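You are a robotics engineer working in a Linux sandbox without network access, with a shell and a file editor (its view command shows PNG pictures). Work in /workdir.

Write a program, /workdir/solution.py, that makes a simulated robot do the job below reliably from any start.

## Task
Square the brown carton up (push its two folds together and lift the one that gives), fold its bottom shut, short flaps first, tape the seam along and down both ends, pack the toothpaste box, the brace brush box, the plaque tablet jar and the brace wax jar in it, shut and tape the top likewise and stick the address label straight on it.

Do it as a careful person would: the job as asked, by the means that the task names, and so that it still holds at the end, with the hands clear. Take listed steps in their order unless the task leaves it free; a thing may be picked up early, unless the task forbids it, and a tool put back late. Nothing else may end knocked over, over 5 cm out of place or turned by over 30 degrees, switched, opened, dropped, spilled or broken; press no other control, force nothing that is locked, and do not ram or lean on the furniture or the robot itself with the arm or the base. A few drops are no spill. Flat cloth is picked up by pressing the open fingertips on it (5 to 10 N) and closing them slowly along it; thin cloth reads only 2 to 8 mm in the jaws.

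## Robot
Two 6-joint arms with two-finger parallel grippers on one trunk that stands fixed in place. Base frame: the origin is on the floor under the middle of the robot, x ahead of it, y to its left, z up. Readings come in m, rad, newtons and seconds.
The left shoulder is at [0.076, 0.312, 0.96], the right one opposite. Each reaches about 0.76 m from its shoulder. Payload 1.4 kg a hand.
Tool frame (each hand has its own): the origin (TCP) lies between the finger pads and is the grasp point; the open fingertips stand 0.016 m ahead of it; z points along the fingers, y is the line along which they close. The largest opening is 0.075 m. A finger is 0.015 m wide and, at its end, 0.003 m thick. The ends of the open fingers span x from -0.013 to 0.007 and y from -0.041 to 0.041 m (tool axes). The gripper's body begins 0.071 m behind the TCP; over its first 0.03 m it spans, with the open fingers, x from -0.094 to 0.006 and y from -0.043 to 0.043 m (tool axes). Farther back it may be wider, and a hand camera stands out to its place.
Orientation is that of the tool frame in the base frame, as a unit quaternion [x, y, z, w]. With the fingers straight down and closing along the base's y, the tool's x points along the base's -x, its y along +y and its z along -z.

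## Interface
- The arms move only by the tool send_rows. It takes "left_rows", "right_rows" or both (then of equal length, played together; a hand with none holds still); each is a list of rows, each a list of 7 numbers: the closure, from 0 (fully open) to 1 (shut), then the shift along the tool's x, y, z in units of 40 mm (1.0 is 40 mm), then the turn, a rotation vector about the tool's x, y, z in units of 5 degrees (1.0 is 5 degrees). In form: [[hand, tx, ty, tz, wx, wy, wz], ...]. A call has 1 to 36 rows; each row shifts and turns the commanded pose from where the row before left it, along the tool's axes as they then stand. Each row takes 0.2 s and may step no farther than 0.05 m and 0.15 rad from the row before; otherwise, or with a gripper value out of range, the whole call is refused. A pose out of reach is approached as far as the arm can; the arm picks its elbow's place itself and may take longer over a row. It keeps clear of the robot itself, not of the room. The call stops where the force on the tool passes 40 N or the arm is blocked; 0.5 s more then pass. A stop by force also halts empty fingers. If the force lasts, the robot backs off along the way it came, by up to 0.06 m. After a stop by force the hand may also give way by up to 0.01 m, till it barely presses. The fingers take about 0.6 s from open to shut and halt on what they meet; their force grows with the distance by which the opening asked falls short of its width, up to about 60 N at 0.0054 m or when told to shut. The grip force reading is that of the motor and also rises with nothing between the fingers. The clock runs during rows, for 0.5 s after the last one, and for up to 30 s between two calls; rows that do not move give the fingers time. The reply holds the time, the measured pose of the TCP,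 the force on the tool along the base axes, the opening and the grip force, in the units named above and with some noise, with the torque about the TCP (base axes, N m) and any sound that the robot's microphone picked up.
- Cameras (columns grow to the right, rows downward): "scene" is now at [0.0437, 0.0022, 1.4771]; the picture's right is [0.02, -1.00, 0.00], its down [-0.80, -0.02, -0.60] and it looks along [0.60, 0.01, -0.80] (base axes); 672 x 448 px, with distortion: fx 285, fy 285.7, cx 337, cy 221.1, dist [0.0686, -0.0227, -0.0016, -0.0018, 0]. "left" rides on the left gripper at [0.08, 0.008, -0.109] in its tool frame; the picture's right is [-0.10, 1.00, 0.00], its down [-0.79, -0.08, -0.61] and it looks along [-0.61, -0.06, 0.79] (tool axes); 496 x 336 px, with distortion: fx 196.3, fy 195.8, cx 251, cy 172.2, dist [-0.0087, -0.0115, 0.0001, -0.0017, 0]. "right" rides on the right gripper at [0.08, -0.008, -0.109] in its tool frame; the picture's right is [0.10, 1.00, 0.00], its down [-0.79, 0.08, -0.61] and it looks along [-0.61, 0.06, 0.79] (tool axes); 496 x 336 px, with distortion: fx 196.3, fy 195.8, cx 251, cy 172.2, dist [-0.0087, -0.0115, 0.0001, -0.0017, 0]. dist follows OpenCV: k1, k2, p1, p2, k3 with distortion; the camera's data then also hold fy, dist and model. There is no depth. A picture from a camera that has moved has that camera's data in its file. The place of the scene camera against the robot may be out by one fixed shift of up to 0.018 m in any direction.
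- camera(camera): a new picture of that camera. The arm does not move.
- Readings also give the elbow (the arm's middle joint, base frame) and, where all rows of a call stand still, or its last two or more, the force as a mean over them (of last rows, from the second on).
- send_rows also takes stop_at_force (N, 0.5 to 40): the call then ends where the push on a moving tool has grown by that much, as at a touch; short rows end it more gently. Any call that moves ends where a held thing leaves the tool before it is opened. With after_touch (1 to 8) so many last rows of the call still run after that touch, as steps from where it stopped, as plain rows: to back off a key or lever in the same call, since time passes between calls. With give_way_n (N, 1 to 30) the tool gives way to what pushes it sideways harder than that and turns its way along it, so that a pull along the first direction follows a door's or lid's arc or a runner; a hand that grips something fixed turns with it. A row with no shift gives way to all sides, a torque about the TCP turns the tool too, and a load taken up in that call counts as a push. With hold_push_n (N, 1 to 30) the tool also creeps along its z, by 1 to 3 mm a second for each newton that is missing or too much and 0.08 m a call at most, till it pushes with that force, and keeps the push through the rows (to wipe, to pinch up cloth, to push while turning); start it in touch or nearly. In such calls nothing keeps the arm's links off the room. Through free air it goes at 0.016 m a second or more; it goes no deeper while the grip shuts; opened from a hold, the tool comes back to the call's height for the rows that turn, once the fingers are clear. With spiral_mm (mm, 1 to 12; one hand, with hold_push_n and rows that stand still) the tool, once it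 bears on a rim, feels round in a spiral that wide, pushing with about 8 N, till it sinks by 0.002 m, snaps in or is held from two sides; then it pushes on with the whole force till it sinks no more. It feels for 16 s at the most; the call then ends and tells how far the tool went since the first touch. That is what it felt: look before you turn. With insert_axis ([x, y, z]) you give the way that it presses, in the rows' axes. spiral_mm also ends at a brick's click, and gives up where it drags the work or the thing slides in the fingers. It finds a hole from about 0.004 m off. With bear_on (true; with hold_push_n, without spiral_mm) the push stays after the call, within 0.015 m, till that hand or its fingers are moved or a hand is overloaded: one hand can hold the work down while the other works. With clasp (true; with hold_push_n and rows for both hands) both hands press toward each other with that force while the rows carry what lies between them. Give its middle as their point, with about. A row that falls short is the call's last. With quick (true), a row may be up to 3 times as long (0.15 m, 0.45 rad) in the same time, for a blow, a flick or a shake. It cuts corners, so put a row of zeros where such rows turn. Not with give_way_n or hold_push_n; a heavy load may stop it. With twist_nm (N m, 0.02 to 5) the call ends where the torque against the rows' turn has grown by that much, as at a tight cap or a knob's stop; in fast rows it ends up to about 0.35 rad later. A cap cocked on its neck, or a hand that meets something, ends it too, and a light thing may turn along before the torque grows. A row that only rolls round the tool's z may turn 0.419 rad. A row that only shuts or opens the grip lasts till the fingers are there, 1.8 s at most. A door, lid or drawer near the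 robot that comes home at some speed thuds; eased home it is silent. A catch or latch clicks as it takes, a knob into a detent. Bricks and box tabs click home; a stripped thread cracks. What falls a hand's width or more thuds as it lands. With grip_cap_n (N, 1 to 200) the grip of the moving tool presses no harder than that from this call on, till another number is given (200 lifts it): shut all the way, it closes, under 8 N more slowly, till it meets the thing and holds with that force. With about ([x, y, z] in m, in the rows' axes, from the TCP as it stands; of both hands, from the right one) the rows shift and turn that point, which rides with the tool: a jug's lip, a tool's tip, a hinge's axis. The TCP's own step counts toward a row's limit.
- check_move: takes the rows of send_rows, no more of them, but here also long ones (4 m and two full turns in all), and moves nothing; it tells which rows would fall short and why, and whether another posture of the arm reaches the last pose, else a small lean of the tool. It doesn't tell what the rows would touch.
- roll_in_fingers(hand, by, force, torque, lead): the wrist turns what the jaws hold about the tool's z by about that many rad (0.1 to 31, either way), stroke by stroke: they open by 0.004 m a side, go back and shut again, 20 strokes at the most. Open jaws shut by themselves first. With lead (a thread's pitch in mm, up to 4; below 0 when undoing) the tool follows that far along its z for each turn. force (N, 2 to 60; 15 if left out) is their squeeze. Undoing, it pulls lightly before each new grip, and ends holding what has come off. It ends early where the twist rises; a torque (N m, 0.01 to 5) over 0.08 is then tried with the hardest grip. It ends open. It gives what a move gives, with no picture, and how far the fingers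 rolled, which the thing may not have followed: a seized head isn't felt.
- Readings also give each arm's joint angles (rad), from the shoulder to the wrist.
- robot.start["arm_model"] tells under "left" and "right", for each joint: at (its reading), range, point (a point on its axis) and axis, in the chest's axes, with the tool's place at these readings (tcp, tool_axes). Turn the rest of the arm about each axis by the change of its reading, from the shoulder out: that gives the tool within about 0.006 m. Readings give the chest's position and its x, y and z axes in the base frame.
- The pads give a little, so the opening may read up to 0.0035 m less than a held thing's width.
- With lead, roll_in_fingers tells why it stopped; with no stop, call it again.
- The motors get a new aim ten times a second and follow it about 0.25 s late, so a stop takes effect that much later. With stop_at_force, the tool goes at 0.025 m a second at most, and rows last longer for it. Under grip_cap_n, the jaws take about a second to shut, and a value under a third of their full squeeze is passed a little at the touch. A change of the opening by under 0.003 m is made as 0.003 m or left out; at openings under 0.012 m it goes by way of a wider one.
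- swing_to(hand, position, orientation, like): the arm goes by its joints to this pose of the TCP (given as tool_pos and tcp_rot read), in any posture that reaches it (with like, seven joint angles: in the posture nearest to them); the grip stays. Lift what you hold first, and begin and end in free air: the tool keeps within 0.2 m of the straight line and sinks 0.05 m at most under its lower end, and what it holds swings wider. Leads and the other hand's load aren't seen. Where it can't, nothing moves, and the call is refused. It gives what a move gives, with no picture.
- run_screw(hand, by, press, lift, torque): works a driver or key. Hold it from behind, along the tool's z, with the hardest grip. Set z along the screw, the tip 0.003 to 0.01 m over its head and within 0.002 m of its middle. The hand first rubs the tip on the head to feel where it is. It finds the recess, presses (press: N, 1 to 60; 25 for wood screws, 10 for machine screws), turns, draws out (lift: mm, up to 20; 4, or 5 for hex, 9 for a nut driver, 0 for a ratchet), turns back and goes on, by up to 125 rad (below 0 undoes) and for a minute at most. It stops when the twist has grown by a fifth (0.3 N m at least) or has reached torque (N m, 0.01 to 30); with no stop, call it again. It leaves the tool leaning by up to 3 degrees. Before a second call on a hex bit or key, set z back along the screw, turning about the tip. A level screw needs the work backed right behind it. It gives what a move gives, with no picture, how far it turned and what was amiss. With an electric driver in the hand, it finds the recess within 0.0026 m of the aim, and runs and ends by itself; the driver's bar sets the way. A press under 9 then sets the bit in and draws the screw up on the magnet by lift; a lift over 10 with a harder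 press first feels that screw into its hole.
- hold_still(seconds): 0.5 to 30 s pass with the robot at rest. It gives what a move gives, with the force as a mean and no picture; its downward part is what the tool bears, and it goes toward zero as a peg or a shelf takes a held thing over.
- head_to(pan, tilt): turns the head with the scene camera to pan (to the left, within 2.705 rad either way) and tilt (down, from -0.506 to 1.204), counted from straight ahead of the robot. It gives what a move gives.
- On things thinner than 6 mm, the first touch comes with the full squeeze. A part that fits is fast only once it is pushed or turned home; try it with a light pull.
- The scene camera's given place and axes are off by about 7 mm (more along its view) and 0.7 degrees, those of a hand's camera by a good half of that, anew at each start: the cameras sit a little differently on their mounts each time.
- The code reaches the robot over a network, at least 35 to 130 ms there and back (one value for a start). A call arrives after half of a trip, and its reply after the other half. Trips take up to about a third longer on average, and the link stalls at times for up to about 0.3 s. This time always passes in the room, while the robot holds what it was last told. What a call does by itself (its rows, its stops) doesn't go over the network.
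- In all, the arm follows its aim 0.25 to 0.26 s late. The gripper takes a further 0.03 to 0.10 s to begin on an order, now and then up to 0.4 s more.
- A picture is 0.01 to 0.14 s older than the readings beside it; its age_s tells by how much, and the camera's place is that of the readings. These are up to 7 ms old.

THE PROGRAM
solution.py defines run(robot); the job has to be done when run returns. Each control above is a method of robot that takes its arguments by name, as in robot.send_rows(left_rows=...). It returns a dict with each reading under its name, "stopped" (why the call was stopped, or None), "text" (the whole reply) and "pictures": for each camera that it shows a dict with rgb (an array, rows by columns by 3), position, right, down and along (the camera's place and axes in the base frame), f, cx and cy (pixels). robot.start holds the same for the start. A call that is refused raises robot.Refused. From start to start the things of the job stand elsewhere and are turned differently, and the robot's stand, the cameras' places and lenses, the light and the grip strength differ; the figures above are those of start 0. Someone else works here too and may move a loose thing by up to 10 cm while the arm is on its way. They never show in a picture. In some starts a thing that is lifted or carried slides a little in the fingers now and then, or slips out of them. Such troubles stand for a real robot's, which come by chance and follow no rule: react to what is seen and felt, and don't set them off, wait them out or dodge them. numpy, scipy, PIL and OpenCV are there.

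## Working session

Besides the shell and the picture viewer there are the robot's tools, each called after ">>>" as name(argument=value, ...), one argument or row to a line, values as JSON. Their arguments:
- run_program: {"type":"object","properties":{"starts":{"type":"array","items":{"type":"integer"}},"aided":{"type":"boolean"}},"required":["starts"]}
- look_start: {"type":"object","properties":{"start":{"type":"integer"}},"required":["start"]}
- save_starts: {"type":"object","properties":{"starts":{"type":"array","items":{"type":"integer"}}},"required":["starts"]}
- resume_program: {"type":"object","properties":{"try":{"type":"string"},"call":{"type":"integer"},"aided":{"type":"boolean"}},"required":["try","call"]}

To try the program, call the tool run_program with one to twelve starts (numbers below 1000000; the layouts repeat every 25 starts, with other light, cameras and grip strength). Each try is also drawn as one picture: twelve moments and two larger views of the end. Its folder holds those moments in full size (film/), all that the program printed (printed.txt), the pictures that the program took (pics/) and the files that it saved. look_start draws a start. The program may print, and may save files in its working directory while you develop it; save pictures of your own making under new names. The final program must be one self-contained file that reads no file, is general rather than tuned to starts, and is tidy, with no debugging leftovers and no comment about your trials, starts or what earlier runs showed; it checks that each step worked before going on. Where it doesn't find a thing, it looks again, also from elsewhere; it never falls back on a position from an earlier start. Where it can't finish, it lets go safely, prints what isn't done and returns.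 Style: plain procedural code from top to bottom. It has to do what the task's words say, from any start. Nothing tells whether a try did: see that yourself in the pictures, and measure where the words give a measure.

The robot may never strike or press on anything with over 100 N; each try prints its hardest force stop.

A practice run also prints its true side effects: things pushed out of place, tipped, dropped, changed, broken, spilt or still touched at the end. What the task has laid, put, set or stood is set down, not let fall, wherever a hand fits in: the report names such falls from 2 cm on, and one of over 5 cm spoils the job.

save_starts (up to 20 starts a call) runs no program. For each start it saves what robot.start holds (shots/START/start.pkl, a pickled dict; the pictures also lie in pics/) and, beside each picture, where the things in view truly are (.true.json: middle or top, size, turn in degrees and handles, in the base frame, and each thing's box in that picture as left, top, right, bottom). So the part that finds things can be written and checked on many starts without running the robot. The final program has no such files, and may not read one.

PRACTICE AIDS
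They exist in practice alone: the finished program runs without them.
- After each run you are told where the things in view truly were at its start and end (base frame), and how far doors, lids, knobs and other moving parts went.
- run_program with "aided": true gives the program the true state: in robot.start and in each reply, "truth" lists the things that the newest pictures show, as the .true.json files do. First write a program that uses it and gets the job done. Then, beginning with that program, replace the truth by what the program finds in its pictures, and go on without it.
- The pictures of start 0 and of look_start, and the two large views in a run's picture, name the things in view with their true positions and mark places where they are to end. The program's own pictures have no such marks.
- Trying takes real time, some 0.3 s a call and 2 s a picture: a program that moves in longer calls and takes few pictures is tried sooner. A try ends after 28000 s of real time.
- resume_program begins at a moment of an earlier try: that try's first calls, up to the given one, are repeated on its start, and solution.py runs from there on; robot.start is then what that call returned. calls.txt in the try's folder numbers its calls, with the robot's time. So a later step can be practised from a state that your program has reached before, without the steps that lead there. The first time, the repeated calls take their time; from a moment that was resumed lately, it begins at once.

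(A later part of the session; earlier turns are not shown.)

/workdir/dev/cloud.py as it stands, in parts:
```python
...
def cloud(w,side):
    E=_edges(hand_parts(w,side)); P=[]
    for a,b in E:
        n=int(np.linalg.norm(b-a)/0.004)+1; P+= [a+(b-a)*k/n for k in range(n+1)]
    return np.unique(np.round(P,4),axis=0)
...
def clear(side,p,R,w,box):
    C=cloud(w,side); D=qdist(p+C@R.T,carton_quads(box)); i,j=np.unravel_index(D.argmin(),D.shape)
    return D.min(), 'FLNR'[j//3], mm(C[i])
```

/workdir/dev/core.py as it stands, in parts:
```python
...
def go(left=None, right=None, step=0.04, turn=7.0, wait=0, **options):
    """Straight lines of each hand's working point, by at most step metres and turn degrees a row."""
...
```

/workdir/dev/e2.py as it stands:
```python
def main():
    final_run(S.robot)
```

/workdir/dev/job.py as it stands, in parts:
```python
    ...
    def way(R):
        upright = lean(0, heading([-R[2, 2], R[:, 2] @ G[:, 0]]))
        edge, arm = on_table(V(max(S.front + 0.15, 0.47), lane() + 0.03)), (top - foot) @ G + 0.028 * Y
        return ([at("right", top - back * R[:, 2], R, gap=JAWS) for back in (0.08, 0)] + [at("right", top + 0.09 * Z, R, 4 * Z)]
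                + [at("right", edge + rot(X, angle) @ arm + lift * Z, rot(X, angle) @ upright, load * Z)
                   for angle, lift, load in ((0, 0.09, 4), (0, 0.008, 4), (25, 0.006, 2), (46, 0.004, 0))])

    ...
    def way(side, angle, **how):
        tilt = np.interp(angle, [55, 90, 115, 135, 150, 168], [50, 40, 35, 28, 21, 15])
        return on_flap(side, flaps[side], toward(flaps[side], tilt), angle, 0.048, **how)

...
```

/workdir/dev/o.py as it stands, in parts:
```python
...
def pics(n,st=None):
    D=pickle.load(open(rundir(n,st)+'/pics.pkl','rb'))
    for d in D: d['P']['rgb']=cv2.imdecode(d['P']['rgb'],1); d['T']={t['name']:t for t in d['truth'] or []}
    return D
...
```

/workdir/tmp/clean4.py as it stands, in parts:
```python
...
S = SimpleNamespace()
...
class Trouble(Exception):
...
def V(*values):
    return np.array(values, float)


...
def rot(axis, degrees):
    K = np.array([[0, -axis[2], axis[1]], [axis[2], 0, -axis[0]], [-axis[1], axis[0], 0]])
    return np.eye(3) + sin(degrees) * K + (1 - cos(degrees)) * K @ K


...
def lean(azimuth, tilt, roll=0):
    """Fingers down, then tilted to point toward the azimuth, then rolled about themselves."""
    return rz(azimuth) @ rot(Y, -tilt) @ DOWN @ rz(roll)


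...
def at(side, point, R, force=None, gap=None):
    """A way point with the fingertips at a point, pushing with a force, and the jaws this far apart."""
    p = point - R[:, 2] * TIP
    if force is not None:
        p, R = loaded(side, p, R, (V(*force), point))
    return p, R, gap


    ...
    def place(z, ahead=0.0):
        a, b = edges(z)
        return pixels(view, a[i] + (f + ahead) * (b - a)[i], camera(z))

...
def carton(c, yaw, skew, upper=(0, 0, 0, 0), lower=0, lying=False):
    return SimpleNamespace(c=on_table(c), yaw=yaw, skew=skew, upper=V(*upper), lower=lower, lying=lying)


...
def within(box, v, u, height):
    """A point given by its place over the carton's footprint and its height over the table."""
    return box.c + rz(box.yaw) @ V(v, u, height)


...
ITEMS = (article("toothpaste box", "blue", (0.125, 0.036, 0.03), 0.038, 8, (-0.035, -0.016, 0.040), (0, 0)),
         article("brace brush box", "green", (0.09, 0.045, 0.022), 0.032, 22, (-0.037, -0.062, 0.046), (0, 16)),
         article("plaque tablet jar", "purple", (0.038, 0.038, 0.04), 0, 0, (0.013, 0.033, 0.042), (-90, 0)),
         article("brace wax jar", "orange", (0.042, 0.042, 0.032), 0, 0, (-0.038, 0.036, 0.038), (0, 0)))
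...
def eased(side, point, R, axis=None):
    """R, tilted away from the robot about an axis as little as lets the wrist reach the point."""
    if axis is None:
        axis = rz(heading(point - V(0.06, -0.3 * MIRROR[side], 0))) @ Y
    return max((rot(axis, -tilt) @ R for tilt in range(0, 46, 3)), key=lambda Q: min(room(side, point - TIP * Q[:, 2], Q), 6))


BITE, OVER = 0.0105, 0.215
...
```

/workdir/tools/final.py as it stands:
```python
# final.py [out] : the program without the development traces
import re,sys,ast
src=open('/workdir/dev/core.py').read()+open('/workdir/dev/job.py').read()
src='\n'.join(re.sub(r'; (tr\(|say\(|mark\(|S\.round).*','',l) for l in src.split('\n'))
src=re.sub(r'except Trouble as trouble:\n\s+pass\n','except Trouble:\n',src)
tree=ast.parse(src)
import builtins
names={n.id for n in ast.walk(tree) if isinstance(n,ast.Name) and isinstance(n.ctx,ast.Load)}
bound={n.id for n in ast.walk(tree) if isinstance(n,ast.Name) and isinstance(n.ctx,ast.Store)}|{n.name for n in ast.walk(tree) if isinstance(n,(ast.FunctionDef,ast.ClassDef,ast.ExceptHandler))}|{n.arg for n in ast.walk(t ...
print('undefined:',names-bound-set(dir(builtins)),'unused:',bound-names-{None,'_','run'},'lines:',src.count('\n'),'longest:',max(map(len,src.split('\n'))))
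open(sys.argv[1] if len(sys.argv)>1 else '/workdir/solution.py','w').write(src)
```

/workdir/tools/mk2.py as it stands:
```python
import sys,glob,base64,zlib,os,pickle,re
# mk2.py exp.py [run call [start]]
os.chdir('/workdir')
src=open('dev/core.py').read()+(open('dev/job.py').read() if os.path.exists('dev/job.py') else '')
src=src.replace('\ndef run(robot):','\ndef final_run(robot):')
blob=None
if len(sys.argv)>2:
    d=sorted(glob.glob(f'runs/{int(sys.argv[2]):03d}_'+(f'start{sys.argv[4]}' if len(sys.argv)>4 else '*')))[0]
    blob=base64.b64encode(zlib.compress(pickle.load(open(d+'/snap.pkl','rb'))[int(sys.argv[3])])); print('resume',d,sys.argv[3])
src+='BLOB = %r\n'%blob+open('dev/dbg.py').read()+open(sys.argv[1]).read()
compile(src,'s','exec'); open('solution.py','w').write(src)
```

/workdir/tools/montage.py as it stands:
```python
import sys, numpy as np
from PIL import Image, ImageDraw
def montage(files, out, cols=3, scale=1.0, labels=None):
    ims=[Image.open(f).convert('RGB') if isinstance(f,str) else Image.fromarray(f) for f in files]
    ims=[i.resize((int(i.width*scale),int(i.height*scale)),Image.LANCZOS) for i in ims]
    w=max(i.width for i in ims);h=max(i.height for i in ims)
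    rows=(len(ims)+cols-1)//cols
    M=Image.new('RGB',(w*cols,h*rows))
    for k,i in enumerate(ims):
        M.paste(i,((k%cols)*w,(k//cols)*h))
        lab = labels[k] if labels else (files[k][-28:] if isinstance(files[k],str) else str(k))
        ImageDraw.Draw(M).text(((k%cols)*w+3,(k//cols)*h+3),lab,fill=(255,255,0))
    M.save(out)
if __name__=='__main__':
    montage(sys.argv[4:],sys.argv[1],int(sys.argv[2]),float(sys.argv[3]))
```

View /workdir/runs/137_start4210/film.png

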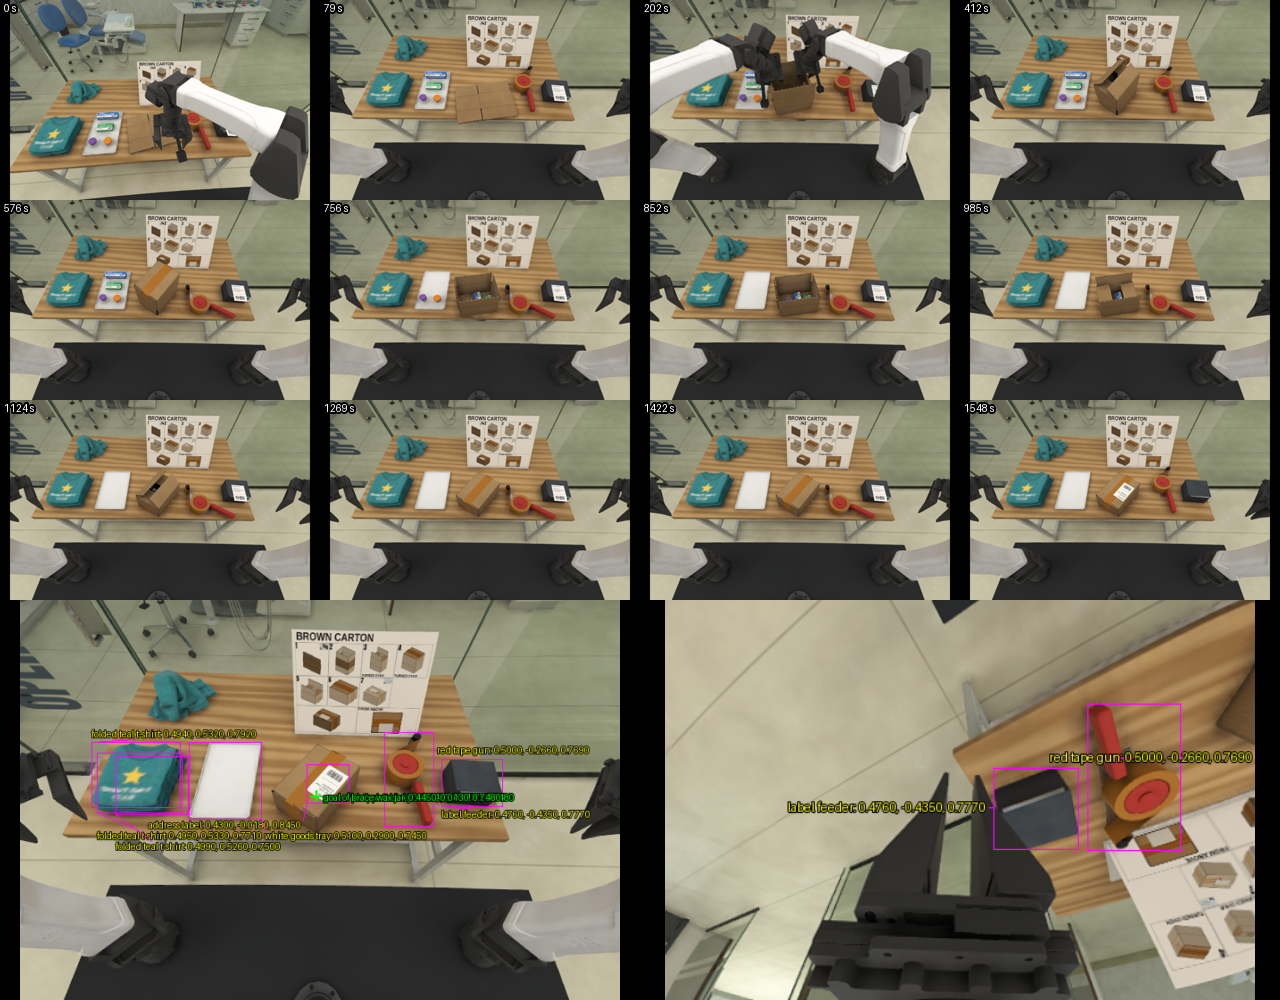

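```bash
cd /workdir && for s in 3701 3804 4109 4210 4415 4516; do echo == $s; grep -E "  item|missed|cut short" runs/137_start$s/log.txt | cut -c1-90; done; python3 - <<'E'
exec(open('/workdir/dev/o.py').read())
D=[d for d in pics(137,4210) if 375<=d['n']<=390 or 540<=d['n']<=547 or 604<=d['n']<=608]
print([(d['n'],d['name']) for d in D])
D=[d for d in D if d['name']=='left']
montage([d['P']['rgb'] for d in D],'/workdir/tmp/m.png',2,1.5,[str(d['n']) for d in D])
E
```

```text
== 3701
[301]   item [549 255 740] 270 1.04 [125  36  30]
[319]   item [461 258 740] 270 1.04 [90 45 22]
[337]   item [366 299 740] None 0.92 [38 38 40]
[353]   item [365 218 740] None 0.83 [42 42 32]
[356] MISHAP the brace wax jar was missed pack:1879 pick:1821
[369]   item [429 255 740] None 0.82 [42 42 32]
[482] MISHAP a move was cut short (stopped in row 19 (right hand): the held thing left the
== 3804
[292]   item [650 344 740] 270 1.06 [125  36  30]
[296] MISHAP the toothpaste box was missed pack:1879 pick:1821
[309]   item [665 349 740] 75 1.05 [125  36  30]
[327]   item [570 346 740] 270 1.05 [90 45 22]
[345]   item [474 387 740] None 0.91 [38 38 40]
[362]   item [473 305 740] None 0.8 [42 42 32]
== 4109
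[27] MISHAP a move was cut short (stopped in row 6 (right hand): the held thing left the t
[281]   item [511 244 740] 270 1.06 [125  36  30]
[299]   item [427 245 740] 270 1.04 [90 45 22]
[317]   item [332 285 740] None 0.94 [38 38 40]
[320] MISHAP the plaque tablet jar was missed pack:1879 pick:1821
[333]   item [388 217 740] None 0.93 [38 38 40]
[349]   item [332 205 740] None 0.84 [42 42 32]
== 4210
[187] MISHAP a move was cut short (stopped in row 5 (right hand): the held thing left the 
[302]   item [606 286 740] 270 1.05 [125  36  30]
[320]   item [520 288 740] 270 1.03 [90 45 22]
[338]   item [433 331 740] None 0.93 [38 38 40]
[341] MISHAP the plaque tablet jar was missed pack:1879 pick:1821
[354]   item [500 309 740] None 0.97 [38 38 40]
[370]   item [432 252 740] None 0.82 [42 42 32]
== 4415
[279]   item [611 240 740] 270 1.07 [125  36  30]
[298]   item [528 242 740] 270 1.03 [90 45 22]
[302] MISHAP the brace brush box was missed pack:1879 pick:1821
[315]   item [599 221 740] 270 1.04 [90 45 22]
[333]   item [433 283 740] None 0.91 [38 38 40]
[350]   item [431 202 740] None 0.79 [42 42 32]
== 4516
[291]   item [509 240 740] 270 1.04 [125  36  30]
[296] MISHAP a move was cut short (stopped in row 10 (left hand): the held thing left the 
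[311]   item [534 285 740] 87 0.99 [125  36  30]
[315] MISHAP the toothpaste box was missed pack:1879 pick:1821
[328]   item [531 293 740] 267 0.99 [125  36  30]
[333] MISHAP a move was cut short (stopped in row 8 (left hand): the held thing left the t
[345]   item [531 321 740] 267 1.0 [125  36  30]
[363]   item [426 241 740] 270 1.04 [90 45 22]
[366] MISHAP the brace brush box was missed pack:1879 pick:1821
[379]   item [484 208 740] 270 1.03 [90 45 22]
[398]   item [331 282 740] None 0.91 [38 38 40]
[414]   item [330 202 740] None 0.82 [42 42 32]
[(377, 'left'), (382, 'left'), (384, 'scene'), (386, 'left'), (388, 'right'), (544, 'scene'), (546, 'left'), (605, 'scene'), (607, 'left')]
```

View /workdir/tmp/m.png

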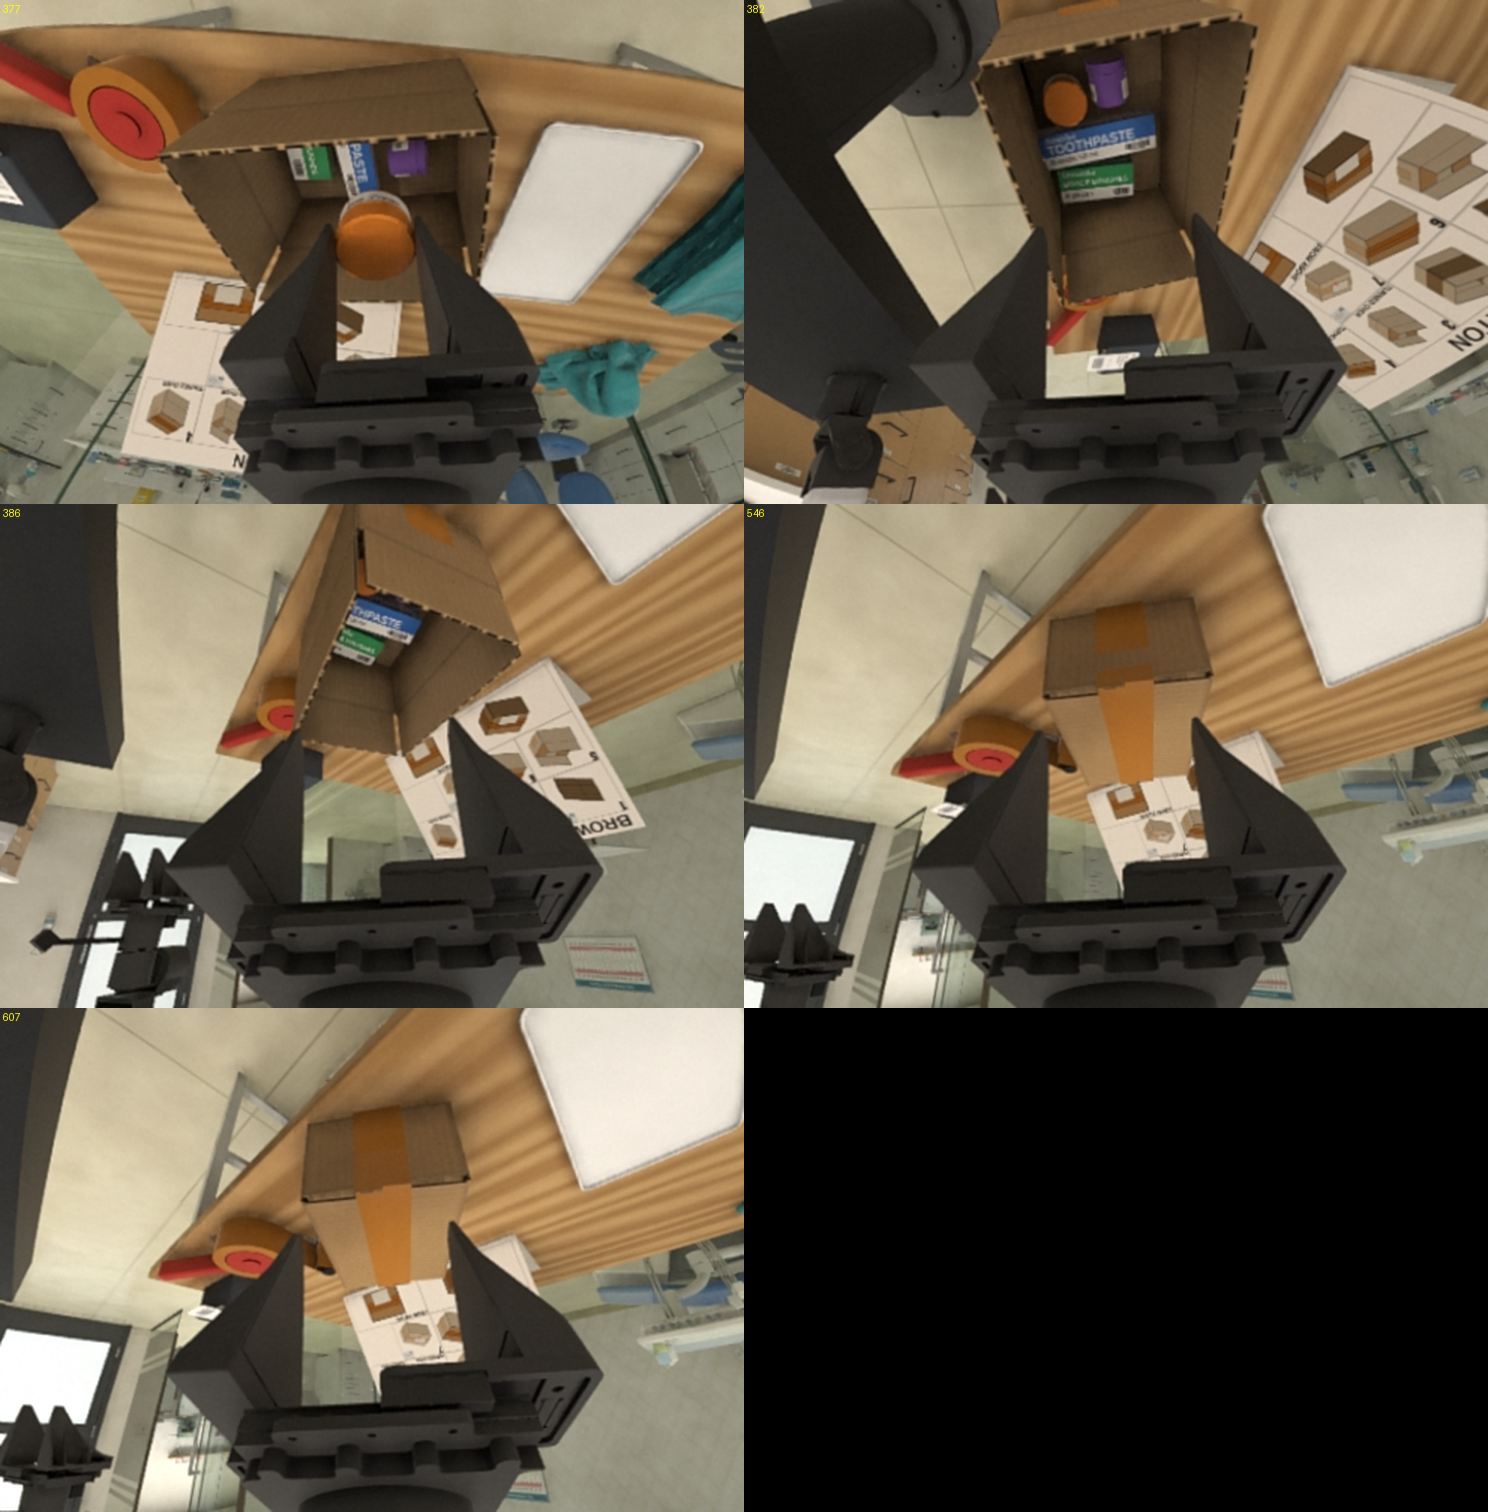

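```bash
cd /workdir && cat > tmp/inside.py <<'E'
exec(open('/workdir/dev/o.py').read())
import glob,re
ims=[];L=[]
for run in map(int,sys.argv[1:]):
    for d in sorted(glob.glob(f'/workdir/runs/{run:03d}_start*')):
        s=int(d.split('start')[1]); log=open(d+'/log.txt').read()
        m=re.search(r'\[(\d+)\] MARK brace wax',log)
        if not m: continue
        n=int(m[1]); D=[x for x in pics(run,s) if x['name']=='left' and x['n']<=n][-1]
        ims.append(D['P']['rgb'][0:170,140:350].copy()); L.append(str(s))
montage(ims,'/workdir/tmp/m.png',6,1.2,L)
E
python3 tmp/inside.py 123 132 137; for d in runs/137_*; do echo $d $(awk '/MARK brace brush/{f=1} /MARK plaque/{f=0} f' $d/log.txt | grep -E "\] (at|deeper|held|up|low) " | tail -5 | cut -d' ' -f2- | tr '\n' '|'); done
```

```text
runs/137_start3600 at [ 0 -2 3] 10|held 37 15.5|up 38 0.1|low [11 31 46] 37|
runs/137_start3701 at [2 1 2] 10|held 37 14.7|up 37 15.4|low [15 33 45] 37|
runs/137_start3804 at [2 0 5] 10|deeper [2 0 2]|held 37 15.5|up 37 15.6|low [14 31 46] 37|
runs/137_start3906 at [2 0 3] 10|held 37 15.1|up 37 14.9|low [14 33 45] 37|
runs/137_start4007 at [3 0 4] 10|held 37 16.5|up 37 16.3|low [16 31 45] 37|
runs/137_start4109 at [-2 0 2] 10|at [-3 -1 3] 10|held 37 13.8|up 37 12.9|low [12 32 47] 37|
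runs/137_start4210 at [-2 0 3] 10|at [-1 -2 4] 10|held 37 13.1|up 37 14.0|low [11 35 59] 37|
runs/137_start4312 at [0 0 2] 10|held 37 16.3|up 37 16.4|low [13 34 45] 37|
runs/137_start4415 at [1 0 5] 10|deeper [0 1 2]|held 37 14.1|up 37 13.9|low [12 32 46] 37|
runs/137_start4516 at [-1 0 2] 10|held 37 15.1|up 37 14.3|low [11 34 44] 37|
runs/137_start4617 at [ 0 -3 3] 10|held 37 14.6|up 37 15.0|low [11 31 45] 37|
runs/137_start4720 at [3 0 2] 10|held 37 15.7|up 37 15.3|low [16 31 43] 37|Traceback (most recent call last):
  File "/workdir/tmp/inside.py", line 9, in <module>
    n=int(m[1]); D=[x for x in pics(run,s) if x['name']=='left' and x['n']<=n][-1]
                               ~~~~^^^^^^^
  File "<string>", line 11, in pics
FileNotFoundError: [Errno 2] No such file or directory: '/workdir/runs/123_start1712/pics.pkl'
```

View /workdir/tmp/m.png

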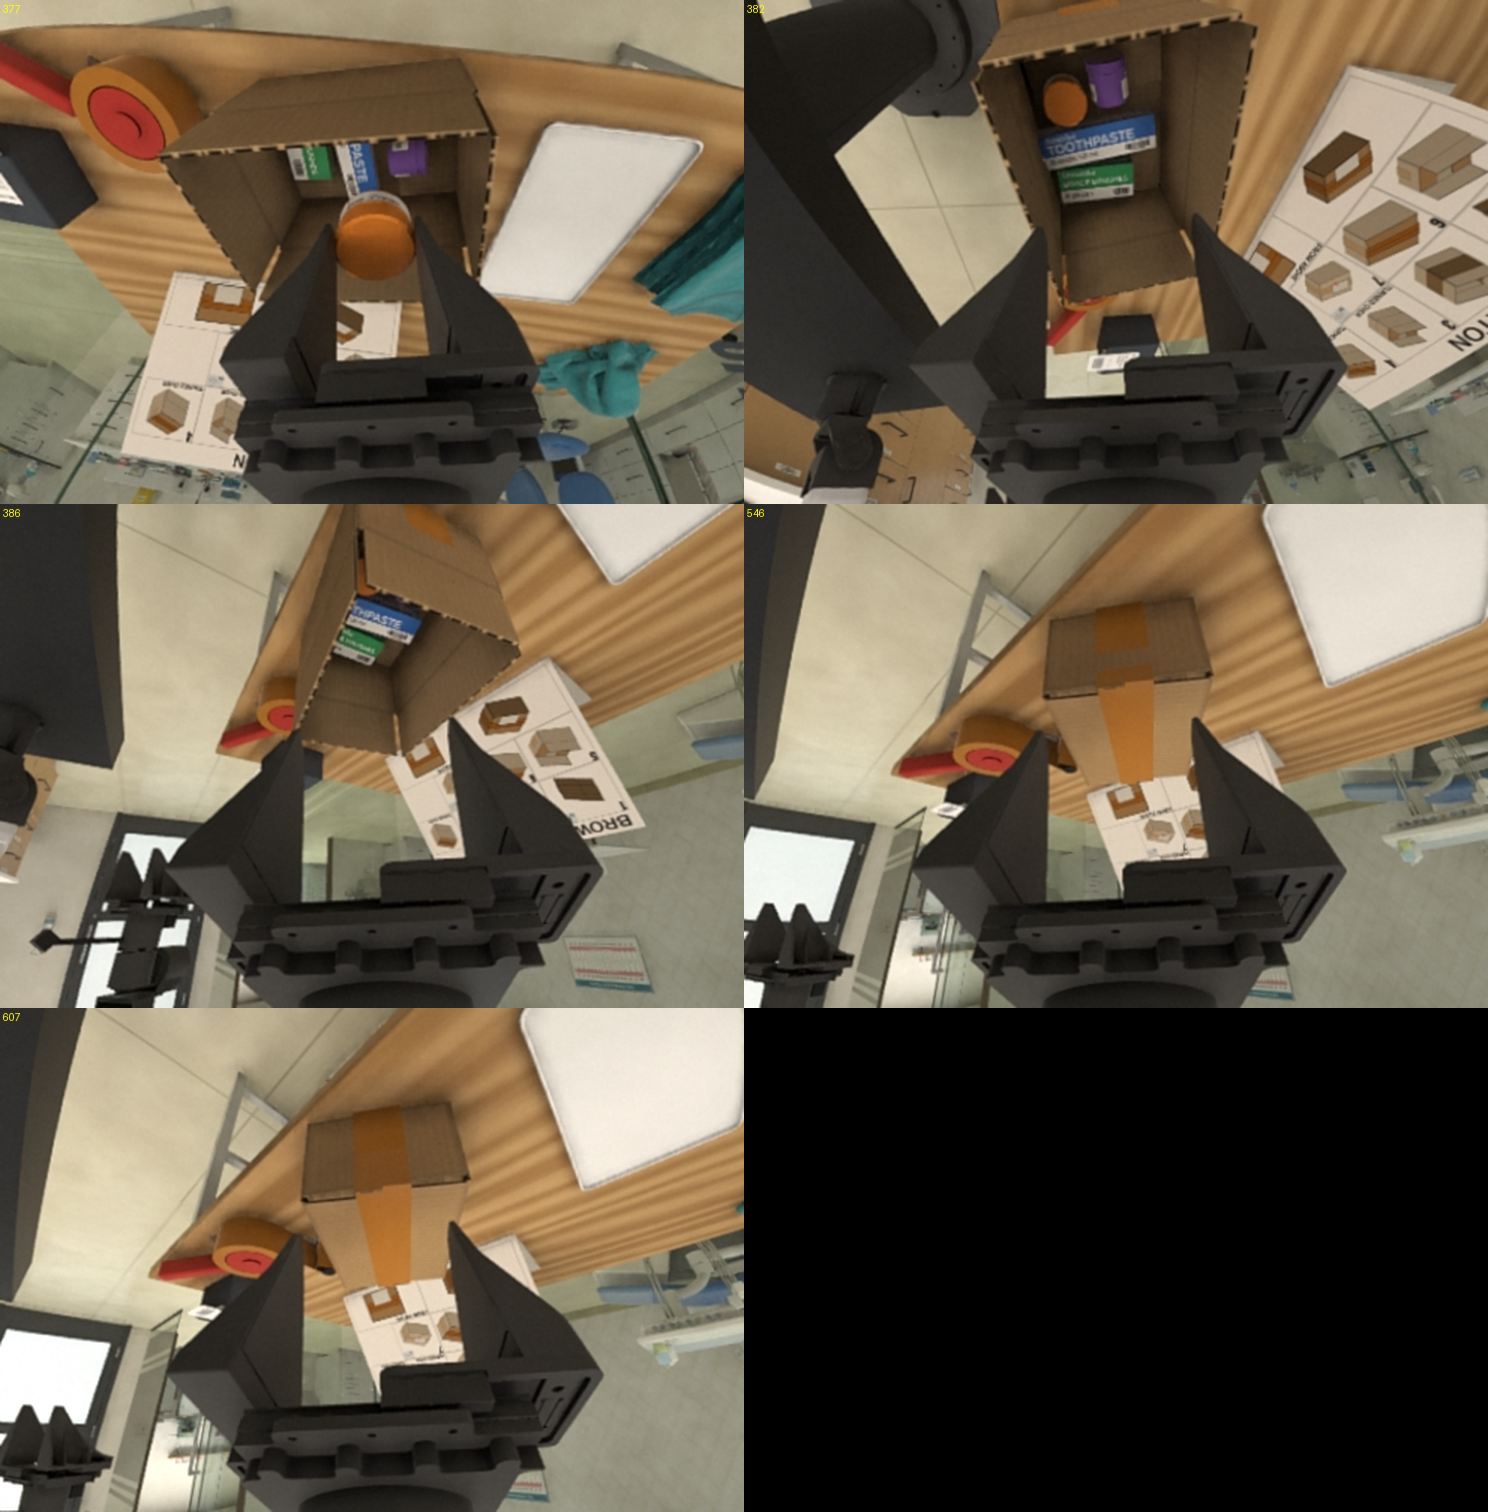

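```bash
cd /workdir && python3 tmp/inside.py 132 137; cp tmp/m.png tmp/m1.png; grep -E "low|shift" runs/137_start4210/log.txt | cut -c1-80; python3 - <<'E'
exec(open('/workdir/dev/o.py').read())
D=[d for d in pics(137,4210) if 305<=d['n']<=368 and d['name']=='left']
print([(d['n'],d['name']) for d in D])
D=[D[i] for i in (2,6,-2,-1)]
montage([d['P']['rgb'] for d in D],'/workdir/tmp/m.png',2,1.4,[str(d['n']) for d in D])
E
```

```text
[26]   low True
[186]   low True
[196]   low True
[311]   shift -6
[312] low [-44 -15  40] 35
[329]   shift -4
[330] low [-41 -61  51] 44
[361]   shift 0
[362] low [11 35 59] 37
[377]   shift 0
[378] low [-42  34  41] 41
[618]   low True
[(309, 'left'), (311, 'left'), (316, 'left'), (320, 'left'), (327, 'left'), (329, 'left'), (334, 'left'), (338, 'left'), (348, 'left'), (354, 'left'), (361, 'left'), (366, 'left')]
```

View /workdir/tmp/m1.png

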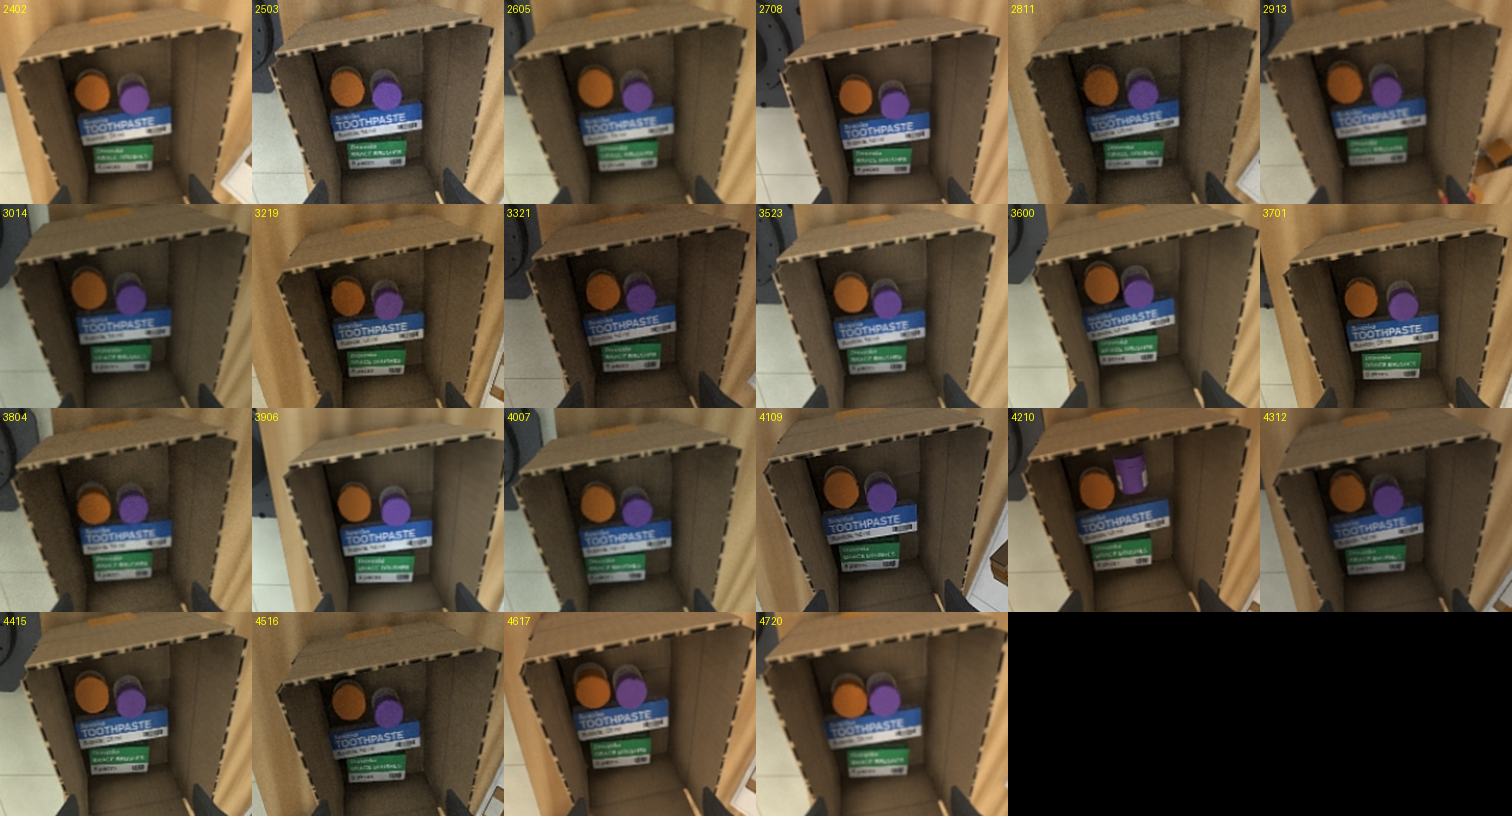

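View /workdir/tmp/m.png

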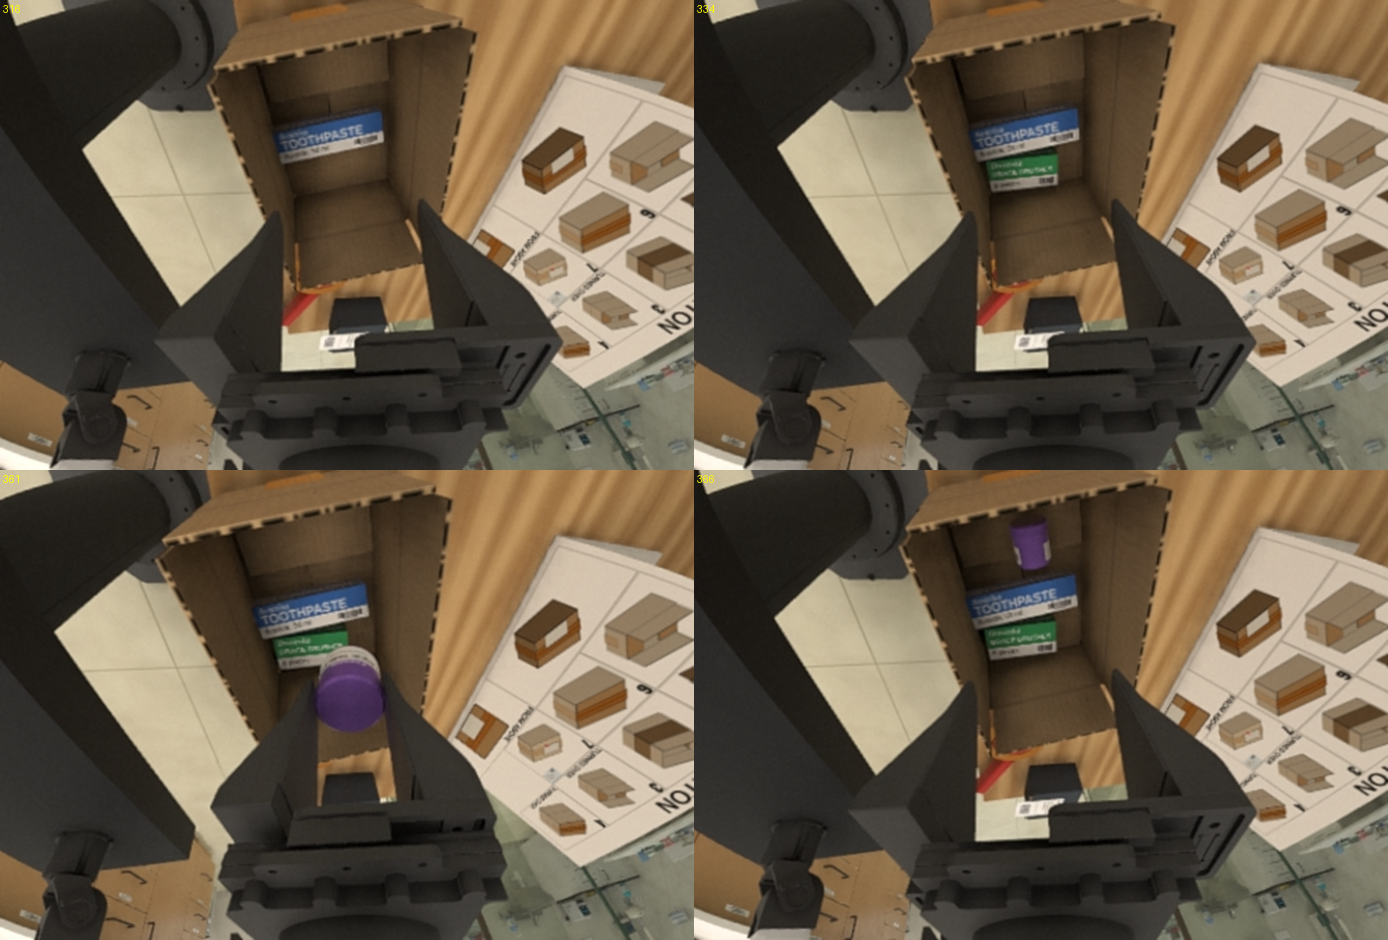

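```bash
cd /workdir && python3 - <<'E'
import glob,re,numpy as np
R={k:[] for k in range(4)}
for f in glob.glob('runs/1[23][237]_start*/log.txt'):
    for m in re.finditer(r'\] low \[\s*(-?\d+)\s+(-?\d+)\s+(-?\d+)\] (\d+)\n',open(f).read()):
        v,u,z,w=map(int,m.groups())
        if abs(v)>100: continue
        k=0 if -30<u<0 else 1 if u<-30 else 2 if v>0 else 3
        R[k].append((z,u))
for k in R: print(k,sorted(z for z,u in R[k]), sorted(u for z,u in R[k]))
E
grep -h "tail " runs/13[27]_*/log.txt | awk '{print $3,$4,$5,$6,$7,$8}' | tr -d '[]' | awk '{print $1,$2,$3}' | sort -k3 -n | head -12; for d in runs/137_*; do grep -hE "\] (edge|down) \[" $d/log.txt | sed 's/.*\] \(edge\|down\) \[\(.*\)\] \(.*\)/\2 \3/' | awk '{printf "%s,%s:%d  ", $2,$3,length($4)}'; echo; done
```

```text
0 [38, 39, 40, 40, 40, 41, 41, 41, 41, 41, 41, 41, 41, 42, 42, 42, 42, 43, 43, 43, 43, 43, 44, 44, 45, 45, 46, 46, 46, 46, 46, 47, 47, 48, 49] [-18, -17, -17, -17, -17, -17, -17, -17, -17, -16, -16, -16, -16, -16, -16, -16, -16, -15, -15, -15, -15, -15, -15, -15, -15, -15, -15, -15, -15, -14, -14, -14, -13, -13, -13]
1 [50, 50, 50, 51, 51, 51, 51, 51, 51, 52, 52, 52, 52, 52, 53, 53, 53, 53, 53, 53, 53, 53, 53, 54, 54, 54, 54, 54, 55, 55, 55, 55, 56, 56, 57] [-66, -65, -65, -64, -64, -64, -64, -64, -64, -64, -64, -64, -64, -64, -64, -63, -63, -63, -63, -63, -63, -63, -63, -63, -62, -62, -62, -62, -62, -62, -62, -62, -61, -61, -61]
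2 [43, 43, 44, 44, 44, 44, 44, 44, 44, 45, 45, 45, 45, 45, 45, 45, 45, 45, 45, 46, 46, 46, 46, 46, 46, 46, 46, 46, 46, 46, 47, 47, 47, 48, 59] [29, 30, 30, 31, 31, 31, 31, 31, 31, 31, 31, 32, 32, 32, 32, 32, 32, 32, 33, 33, 33, 33, 33, 33, 33, 34, 34, 34, 34, 34, 34, 34, 35, 35, 36]
3 [38, 40, 40, 41, 41, 41, 41, 41, 41, 41, 41, 41, 41, 41, 41, 41, 42, 42, 42, 42, 42, 42, 42, 42, 43, 43, 43, 43, 43, 43, 43, 43, 44, 44, 44] [32, 33, 33, 33, 34, 34, 34, 34, 34, 34, 34, 34, 34, 34, 35, 35, 35, 35, 35, 35, 35, 35, 35, 36, 36, 36, 36, 36, 36, 36, 36, 37, 37, 37, 38]
left -0.01 0.04
right 0.2 0.24
right 0.2 0.24
right 0.23 0.28
right 0.27 0.3
right 0.28 0.31
right 0.31 0.34
right 0.32 0.34
right 0.33 0.34
right 0.3 0.36
right 0.35 0.36
right 0.36 0.36
120,-10:13  108,-44:16  120,-10:13  110,-47:16  
120,-10:13  109,-43:16  121,-8:14  112,-44:17  
120,-10:14  105,-44:17  121,-9:14  110,-45:17  
119,-10:13  110,-44:16  121,-11:12  114,-48:15  
122,-9:13  106,-41:16  122,-5:14  109,-43:17  
121,-10:13  110,-45:16  122,-9:13  112,-46:16  
121,-7:13  112,-43:15  121,-10:13  116,-48:14  122,-7:13  115,-47:16  
121,-8:13  111,-44:16  120,-10:13  112,-47:15  
121,-13:14  109,-44:17  123,-10:13  113,-44:16  
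119,-13:13  109,-45:16  123,-11:14  113,-45:17  
121,-8:13  111,-42:16  122,-10:13  114,-48:16  
122,-8:14  106,-44:17  120,-9:14  109,-48:17  
```

```bash
cd /workdir && cat dev/cloud.py | head -50; cat dev/o.py | head -30
```

```text
from geom import hand_parts, edges as _edges
import functools
@functools.lru_cache(None)
def cloud(w,side):
    E=_edges(hand_parts(w,side)); P=[]
    for a,b in E:
        n=int(np.linalg.norm(b-a)/0.004)+1; P+= [a+(b-a)*k/n for k in range(n+1)]
    return np.unique(np.round(P,4),axis=0)
def qdist(P,quads):
    o,a,b=quads[:,0],quads[:,1]-quads[:,0],quads[:,3]-quads[:,0]; d=P[:,None]-o
    s=np.clip((d*a).sum(2)/(a*a).sum(1),0,1); t=np.clip((d*b).sum(2)/(b*b).sum(1),0,1)
    return np.linalg.norm(d-s[...,None]*a-t[...,None]*b,axis=2)-BOARD/2
def clear(side,p,R,w,box):
    C=cloud(w,side); D=qdist(p+C@R.T,carton_quads(box)); i,j=np.unravel_index(D.argmin(),D.shape)
    return D.min(), 'FLNR'[j//3], mm(C[i])
"""offline: core + job + helpers"""
import sys,os,glob,pickle,time
sys.path[:0]=['/workdir/dev','/workdir/tools']
BLOB=None
exec(open('/workdir/dev/core.py').read()+(open('/workdir/dev/job.py').read() if os.path.exists('/workdir/dev/job.py') else '')+open('/workdir/dev/dbg.py').read())
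from montage import montage
loud=sight; sight=_sight
S.x=np.zeros(N); S.P=np.diag(DOUBT**2); S.n=0
def rundir(n,st=None): return sorted(glob.glob(f'/workdir/runs/{int(n):03d}_'+('*' if st is None else f'start{st}')))[0]
def pics(n,st=None):
    D=pickle.load(open(rundir(n,st)+'/pics.pkl','rb'))
    for d in D: d['P']['rgb']=cv2.imdecode(d['P']['rgb'],1); d['T']={t['name']:t for t in d['truth'] or []}
    return D
def state(d):
    for k,v in pickle.loads(d['S']).items(): setattr(S,k,v)
def draw(view,shape,z,im=None,col=(0,255,255),zoom=2):
    im=cv2.resize(view.rgb,None,fx=zoom,fy=zoom,interpolation=cv2.INTER_CUBIC) if im is None else im
    place,_=outline(view,shape,z,8/zoom)
    for u in place(z): cv2.circle(im,tuple(np.rint(((u+0.5)*zoom-0.5)*16).astype(int)),14,col,-1,cv2.LINE_AA,4)
    return im
def refit(d,zoom=1,crop=None):
    state(d); v=develop(d['name'],d['P']); r=sight(v,shape_of(S.guess)); im=cv2.resize(v.rgb,None,fx=zoom,fy=zoom,interpolation=cv2.INTER_CUBIC)
    place,normal=outline(v,shape_of(S.guess),r.z,6 if d['name']!='scene' else 3.5); uv=place(r.z); e,dark=edge_strength(v,uv,normal,6,True)
    m=2.5*1.5*gaussian_filter1d(e,1.5,1,mode='constant')[:,12]
    for u,a,k in zip(uv,m,dark[:,12]): cv2.circle(im,tuple(np.rint(((u+0.5)*zoom-0.5)*16).astype(int)),16,(0,0,255) if k else (0,255,0) if a>0.12 else (255,255,0) if a>0.05 else (255,0,0),-1,cv2.LINE_AA,4)
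    print(d['n'],d['name'],f'{r.score:.0f}/{r.share:.2f}/{r.count}',mm(r.z[:3]),np.round(r.z[3:6],1),np.round(r.z[6:]*[1e3,1e3,1,1,1,1,1,1],1))
    return im if crop is None else im[crop[1]*zoom:crop[3]*zoom,crop[0]*zoom:crop[2]*zoom]
def wall(d,end,box=None,top=0.125):
    state(d); v=develop(d['name'],d['P']); b=box or S.box
    vs=np.arange(-0.08,0.08,0.0005)*-end; hs=np.arange(top,-0.005,-0.0005)
```

```bash
cd /workdir && python3 - <<'E'
exec(open('/workdir/dev/o.py').read()); exec(open('/workdir/dev/cloud.py').read())
S.box=carton(V(0.42,0.02),10,87)
for item in ITEMS:
    for du in (-0.004,0,0.004,0.007,0.01):
        out=[]
        for height in (0.12,0.09,0.07,0.055,item.place[2]+0.003):
            point,(az,roll)=within(S.box,item.place[0],item.place[1]+du,height),item.hand
            p,R,_=at("left",point,eased("left",point,lean(S.box.yaw+az,0)@rot(X,roll*min(1,(OVER-height)/0.06))))
            d,w,c=clear("left",p,R,round(item.sides[1]+0.012,3),S.box); out.append(f"{d*1000:.0f}{w}")
        print(item.name,du,out,c)
E
```

```text
toothpaste box -0.004 ['11F', '-2N', '-2N', '-2N', '-2N'] [  36    0 -129]
toothpaste box 0 ['11F', '-2N', '-2N', '-2N', '-2N'] [  36    0 -129]
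toothpaste box 0.004 ['11F', '-2N', '-2N', '-2N', '-2N'] [  36    0 -129]
toothpaste box 0.007 ['11F', '-2N', '-2N', '-2N', '-2N'] [  36    0 -129]
toothpaste box 0.01 ['11F', '-2N', '-2N', '-2N', '-2N'] [  36    0 -129]
brace brush box -0.004 ['-1R', '-1R', '-1R', '-1R', '-1R'] [-72 -54 -52]
brace brush box 0 ['3R', '0N', '0N', '0N', '0N'] [  36    8 -121]
brace brush box 0.004 ['6N', '0N', '0N', '0N', '0N'] [  36    8 -121]
brace brush box 0.007 ['6N', '0N', '0N', '0N', '0N'] [  36    8 -121]
brace brush box 0.01 ['6N', '0N', '0N', '0N', '0N'] [  36    8 -121]
plaque tablet jar -0.004 ['-1L', '-1L', '-1L', '-1L', '-1L'] [  75   21 -106]
plaque tablet jar 0 ['3L', '-0L', '-0L', '-0L', '-0L'] [  68    3 -129]
plaque tablet jar 0.004 ['6F', '-0L', '-0L', '-0L', '-0L'] [  64    3 -129]
plaque tablet jar 0.007 ['6F', '-1L', '-1L', '-1L', '-1L'] [  64   11 -129]
plaque tablet jar 0.01 ['6F', '-2L', '-2L', '-2L', '-2L'] [  60   10 -129]
brace wax jar -0.004 ['13L', '-1N', '-1N', '-1N', '-1N'] [  32    8 -129]
brace wax jar 0 ['9L', '-1N', '-1N', '-1N', '-1N'] [  32    8 -129]
brace wax jar 0.004 ['5L', '-1N', '-1N', '-1N', '-1N'] [  32    8 -129]
brace wax jar 0.007 ['2L', '-1N', '-1N', '-1N', '-1N'] [  32    8 -129]
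brace wax jar 0.01 ['-1L', '-1L', '-1L', '-1L', '-1L'] [  6  53 -72]
```

```bash
cd /workdir && python3 - <<'E'
import sys; sys.path.insert(0,'tools'); from ed import Ed
e=Ed('job')
e('''    heights = np.linspace(OVER, item.place[2], 7)
    go(left=[way(height, shift) for height in heights], step=0.01, turn=4)''','''    heights, wide = np.linspace(OVER, item.place[2] + 0.01, 7), item.place[1] + 0.006 * (not item.off_middle)
    go(left=[way(height, shift, wide) for height in heights] + [way(item.place[2], shift)], step=0.01, turn=4)''')
e('"""Carry the held item over the flaps, lower it as deep as the hand goes and let it go."""','"""Carry the held item over the flaps, lower it as deep as the hand goes, a jar wide of the boxes, and let it go."""')
e('> 80, "the short flaps do not stay down"','> 76, "the short flaps do not stay down"')
E
sed -n '/^def fold_short_flaps/,/^def turn_carton/p' dev/job.py; grep -n "80" dev/job.py dev/core.py | grep -v 180 | cut -c1-170; grep -h "MARK short" runs/1[23][237]_*/log.txt | sed 's/.*\[\(.*\)\] err.*/\1/' | awk '{print ($2<$4)?$2:$4}' | sort -n | uniq -c | tr '\n' ' '; df -h /workdir | tail -1
```

```text
def fold_short_flaps():
    """Overbend both short flaps together so that they rest level."""
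    flaps = {"left": LEFT, "right": RIGHT}

    def way(side, angle, **how):
        tilt = np.interp(angle, [55, 90, 115, 135, 150, 168], [50, 40, 35, 28, 21, 15])
        return on_flap(side, flaps[side], toward(flaps[side], tilt), angle, 0.048, **how)

    break_short_creases(); mark("broken")
    swing(**{s: way(s, 28, clear=0.02, lift=0.05) for s in SIDES})
    go(**{s: way(s, 28, clear=0.015) for s in SIDES}, step=0.02)
    go(**{s: [way(s, 35)] + [way(s, angle, push=3) for angle in (55, 70, 85, 100, 120)] for s in SIDES}, step=0.006); tr("120", [round(felt(s, flaps[s], 120)[0]) for s in SIDES])
    go(**{s: [way(s, 135, push=4), way(s, 150, push=5), way(s, 168, push=6)] for s in SIDES}, step=0.004); tr("168", [round(felt(s, flaps[s], 160)[0]) for s in SIDES])
    go(**{s: [way(s, angle) for angle in (155, 140, 120, 100, 80)] + [way(s, 70, clear=0.015, lift=0.07)] for s in SIDES}, step=0.01)
    box = recheck(variant(upper=V(0, 87, 0, 87), skew=93), LEFT, RIGHT, flaps=(4, 8, 4, 8))
    require(min(box.upper[[LEFT, RIGHT]]) > 76, "the short flaps do not stay down")


def turn_carton():
dev/job.py:72:        results.append((result.score - 800 * unevenness(view, faces(changed(box, result.x[N:]))), result, box))
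dev/job.py:619:RAISING = ((26, 14, 0, 19.5), (32, 11, 0, 19.5), (45, 8, 0, 19.5), (58, 6, 0, 23), (70, 5, 0, 27), (80, 4.5, 0, 31),
dev/job.py:772:    return wrap(heading(d) - 80) + 80 + np.degrees(np.arcsin(min(BOARD / size(d), 1))), size(d)
dev/job.py:835:    go(**{s: [way(s, angle) for angle in (155, 140, 120, 100, 80)] + [way(s, 70, clear=0.015, lift=0.07)] for s in SIDES}, step=0.01)
dev/job.py:981:    marks = np.array([V(0.1233 + 0.0334 * cos(a), 0.0244 + 0.0334 * sin(a), 0.0292) for a in range(80, 281, 8)]
dev/job.py:999:    require(glance("left") or S.box.upper.min() > 80, "the carton has moved")
dev/job.py:1083:    return coloured(S.view, "orange", seam).mean() > 0.9 and tail("left", along_seam(25)) and tail("right", lean(80, 45, -30))
dev/core.py:102:STIFFNESS = np.radians([80, 80, 80, 10, 10, 10])
dev/core.py:551:        if box.upper.min() < 80:
      1 81       9 88      41 89      10 90       5 91       5 96       1 98       1 102 /dev/vda        252G  6.8G   75G   9% /
```

```bash
cd /workdir && python3 tools/final.py && cp solution.py tmp/clean5.py && python3 tools/mk2.py dev/e2.py
```

```text
undefined: set() unused: set() lines: 2071 longest: 150
```

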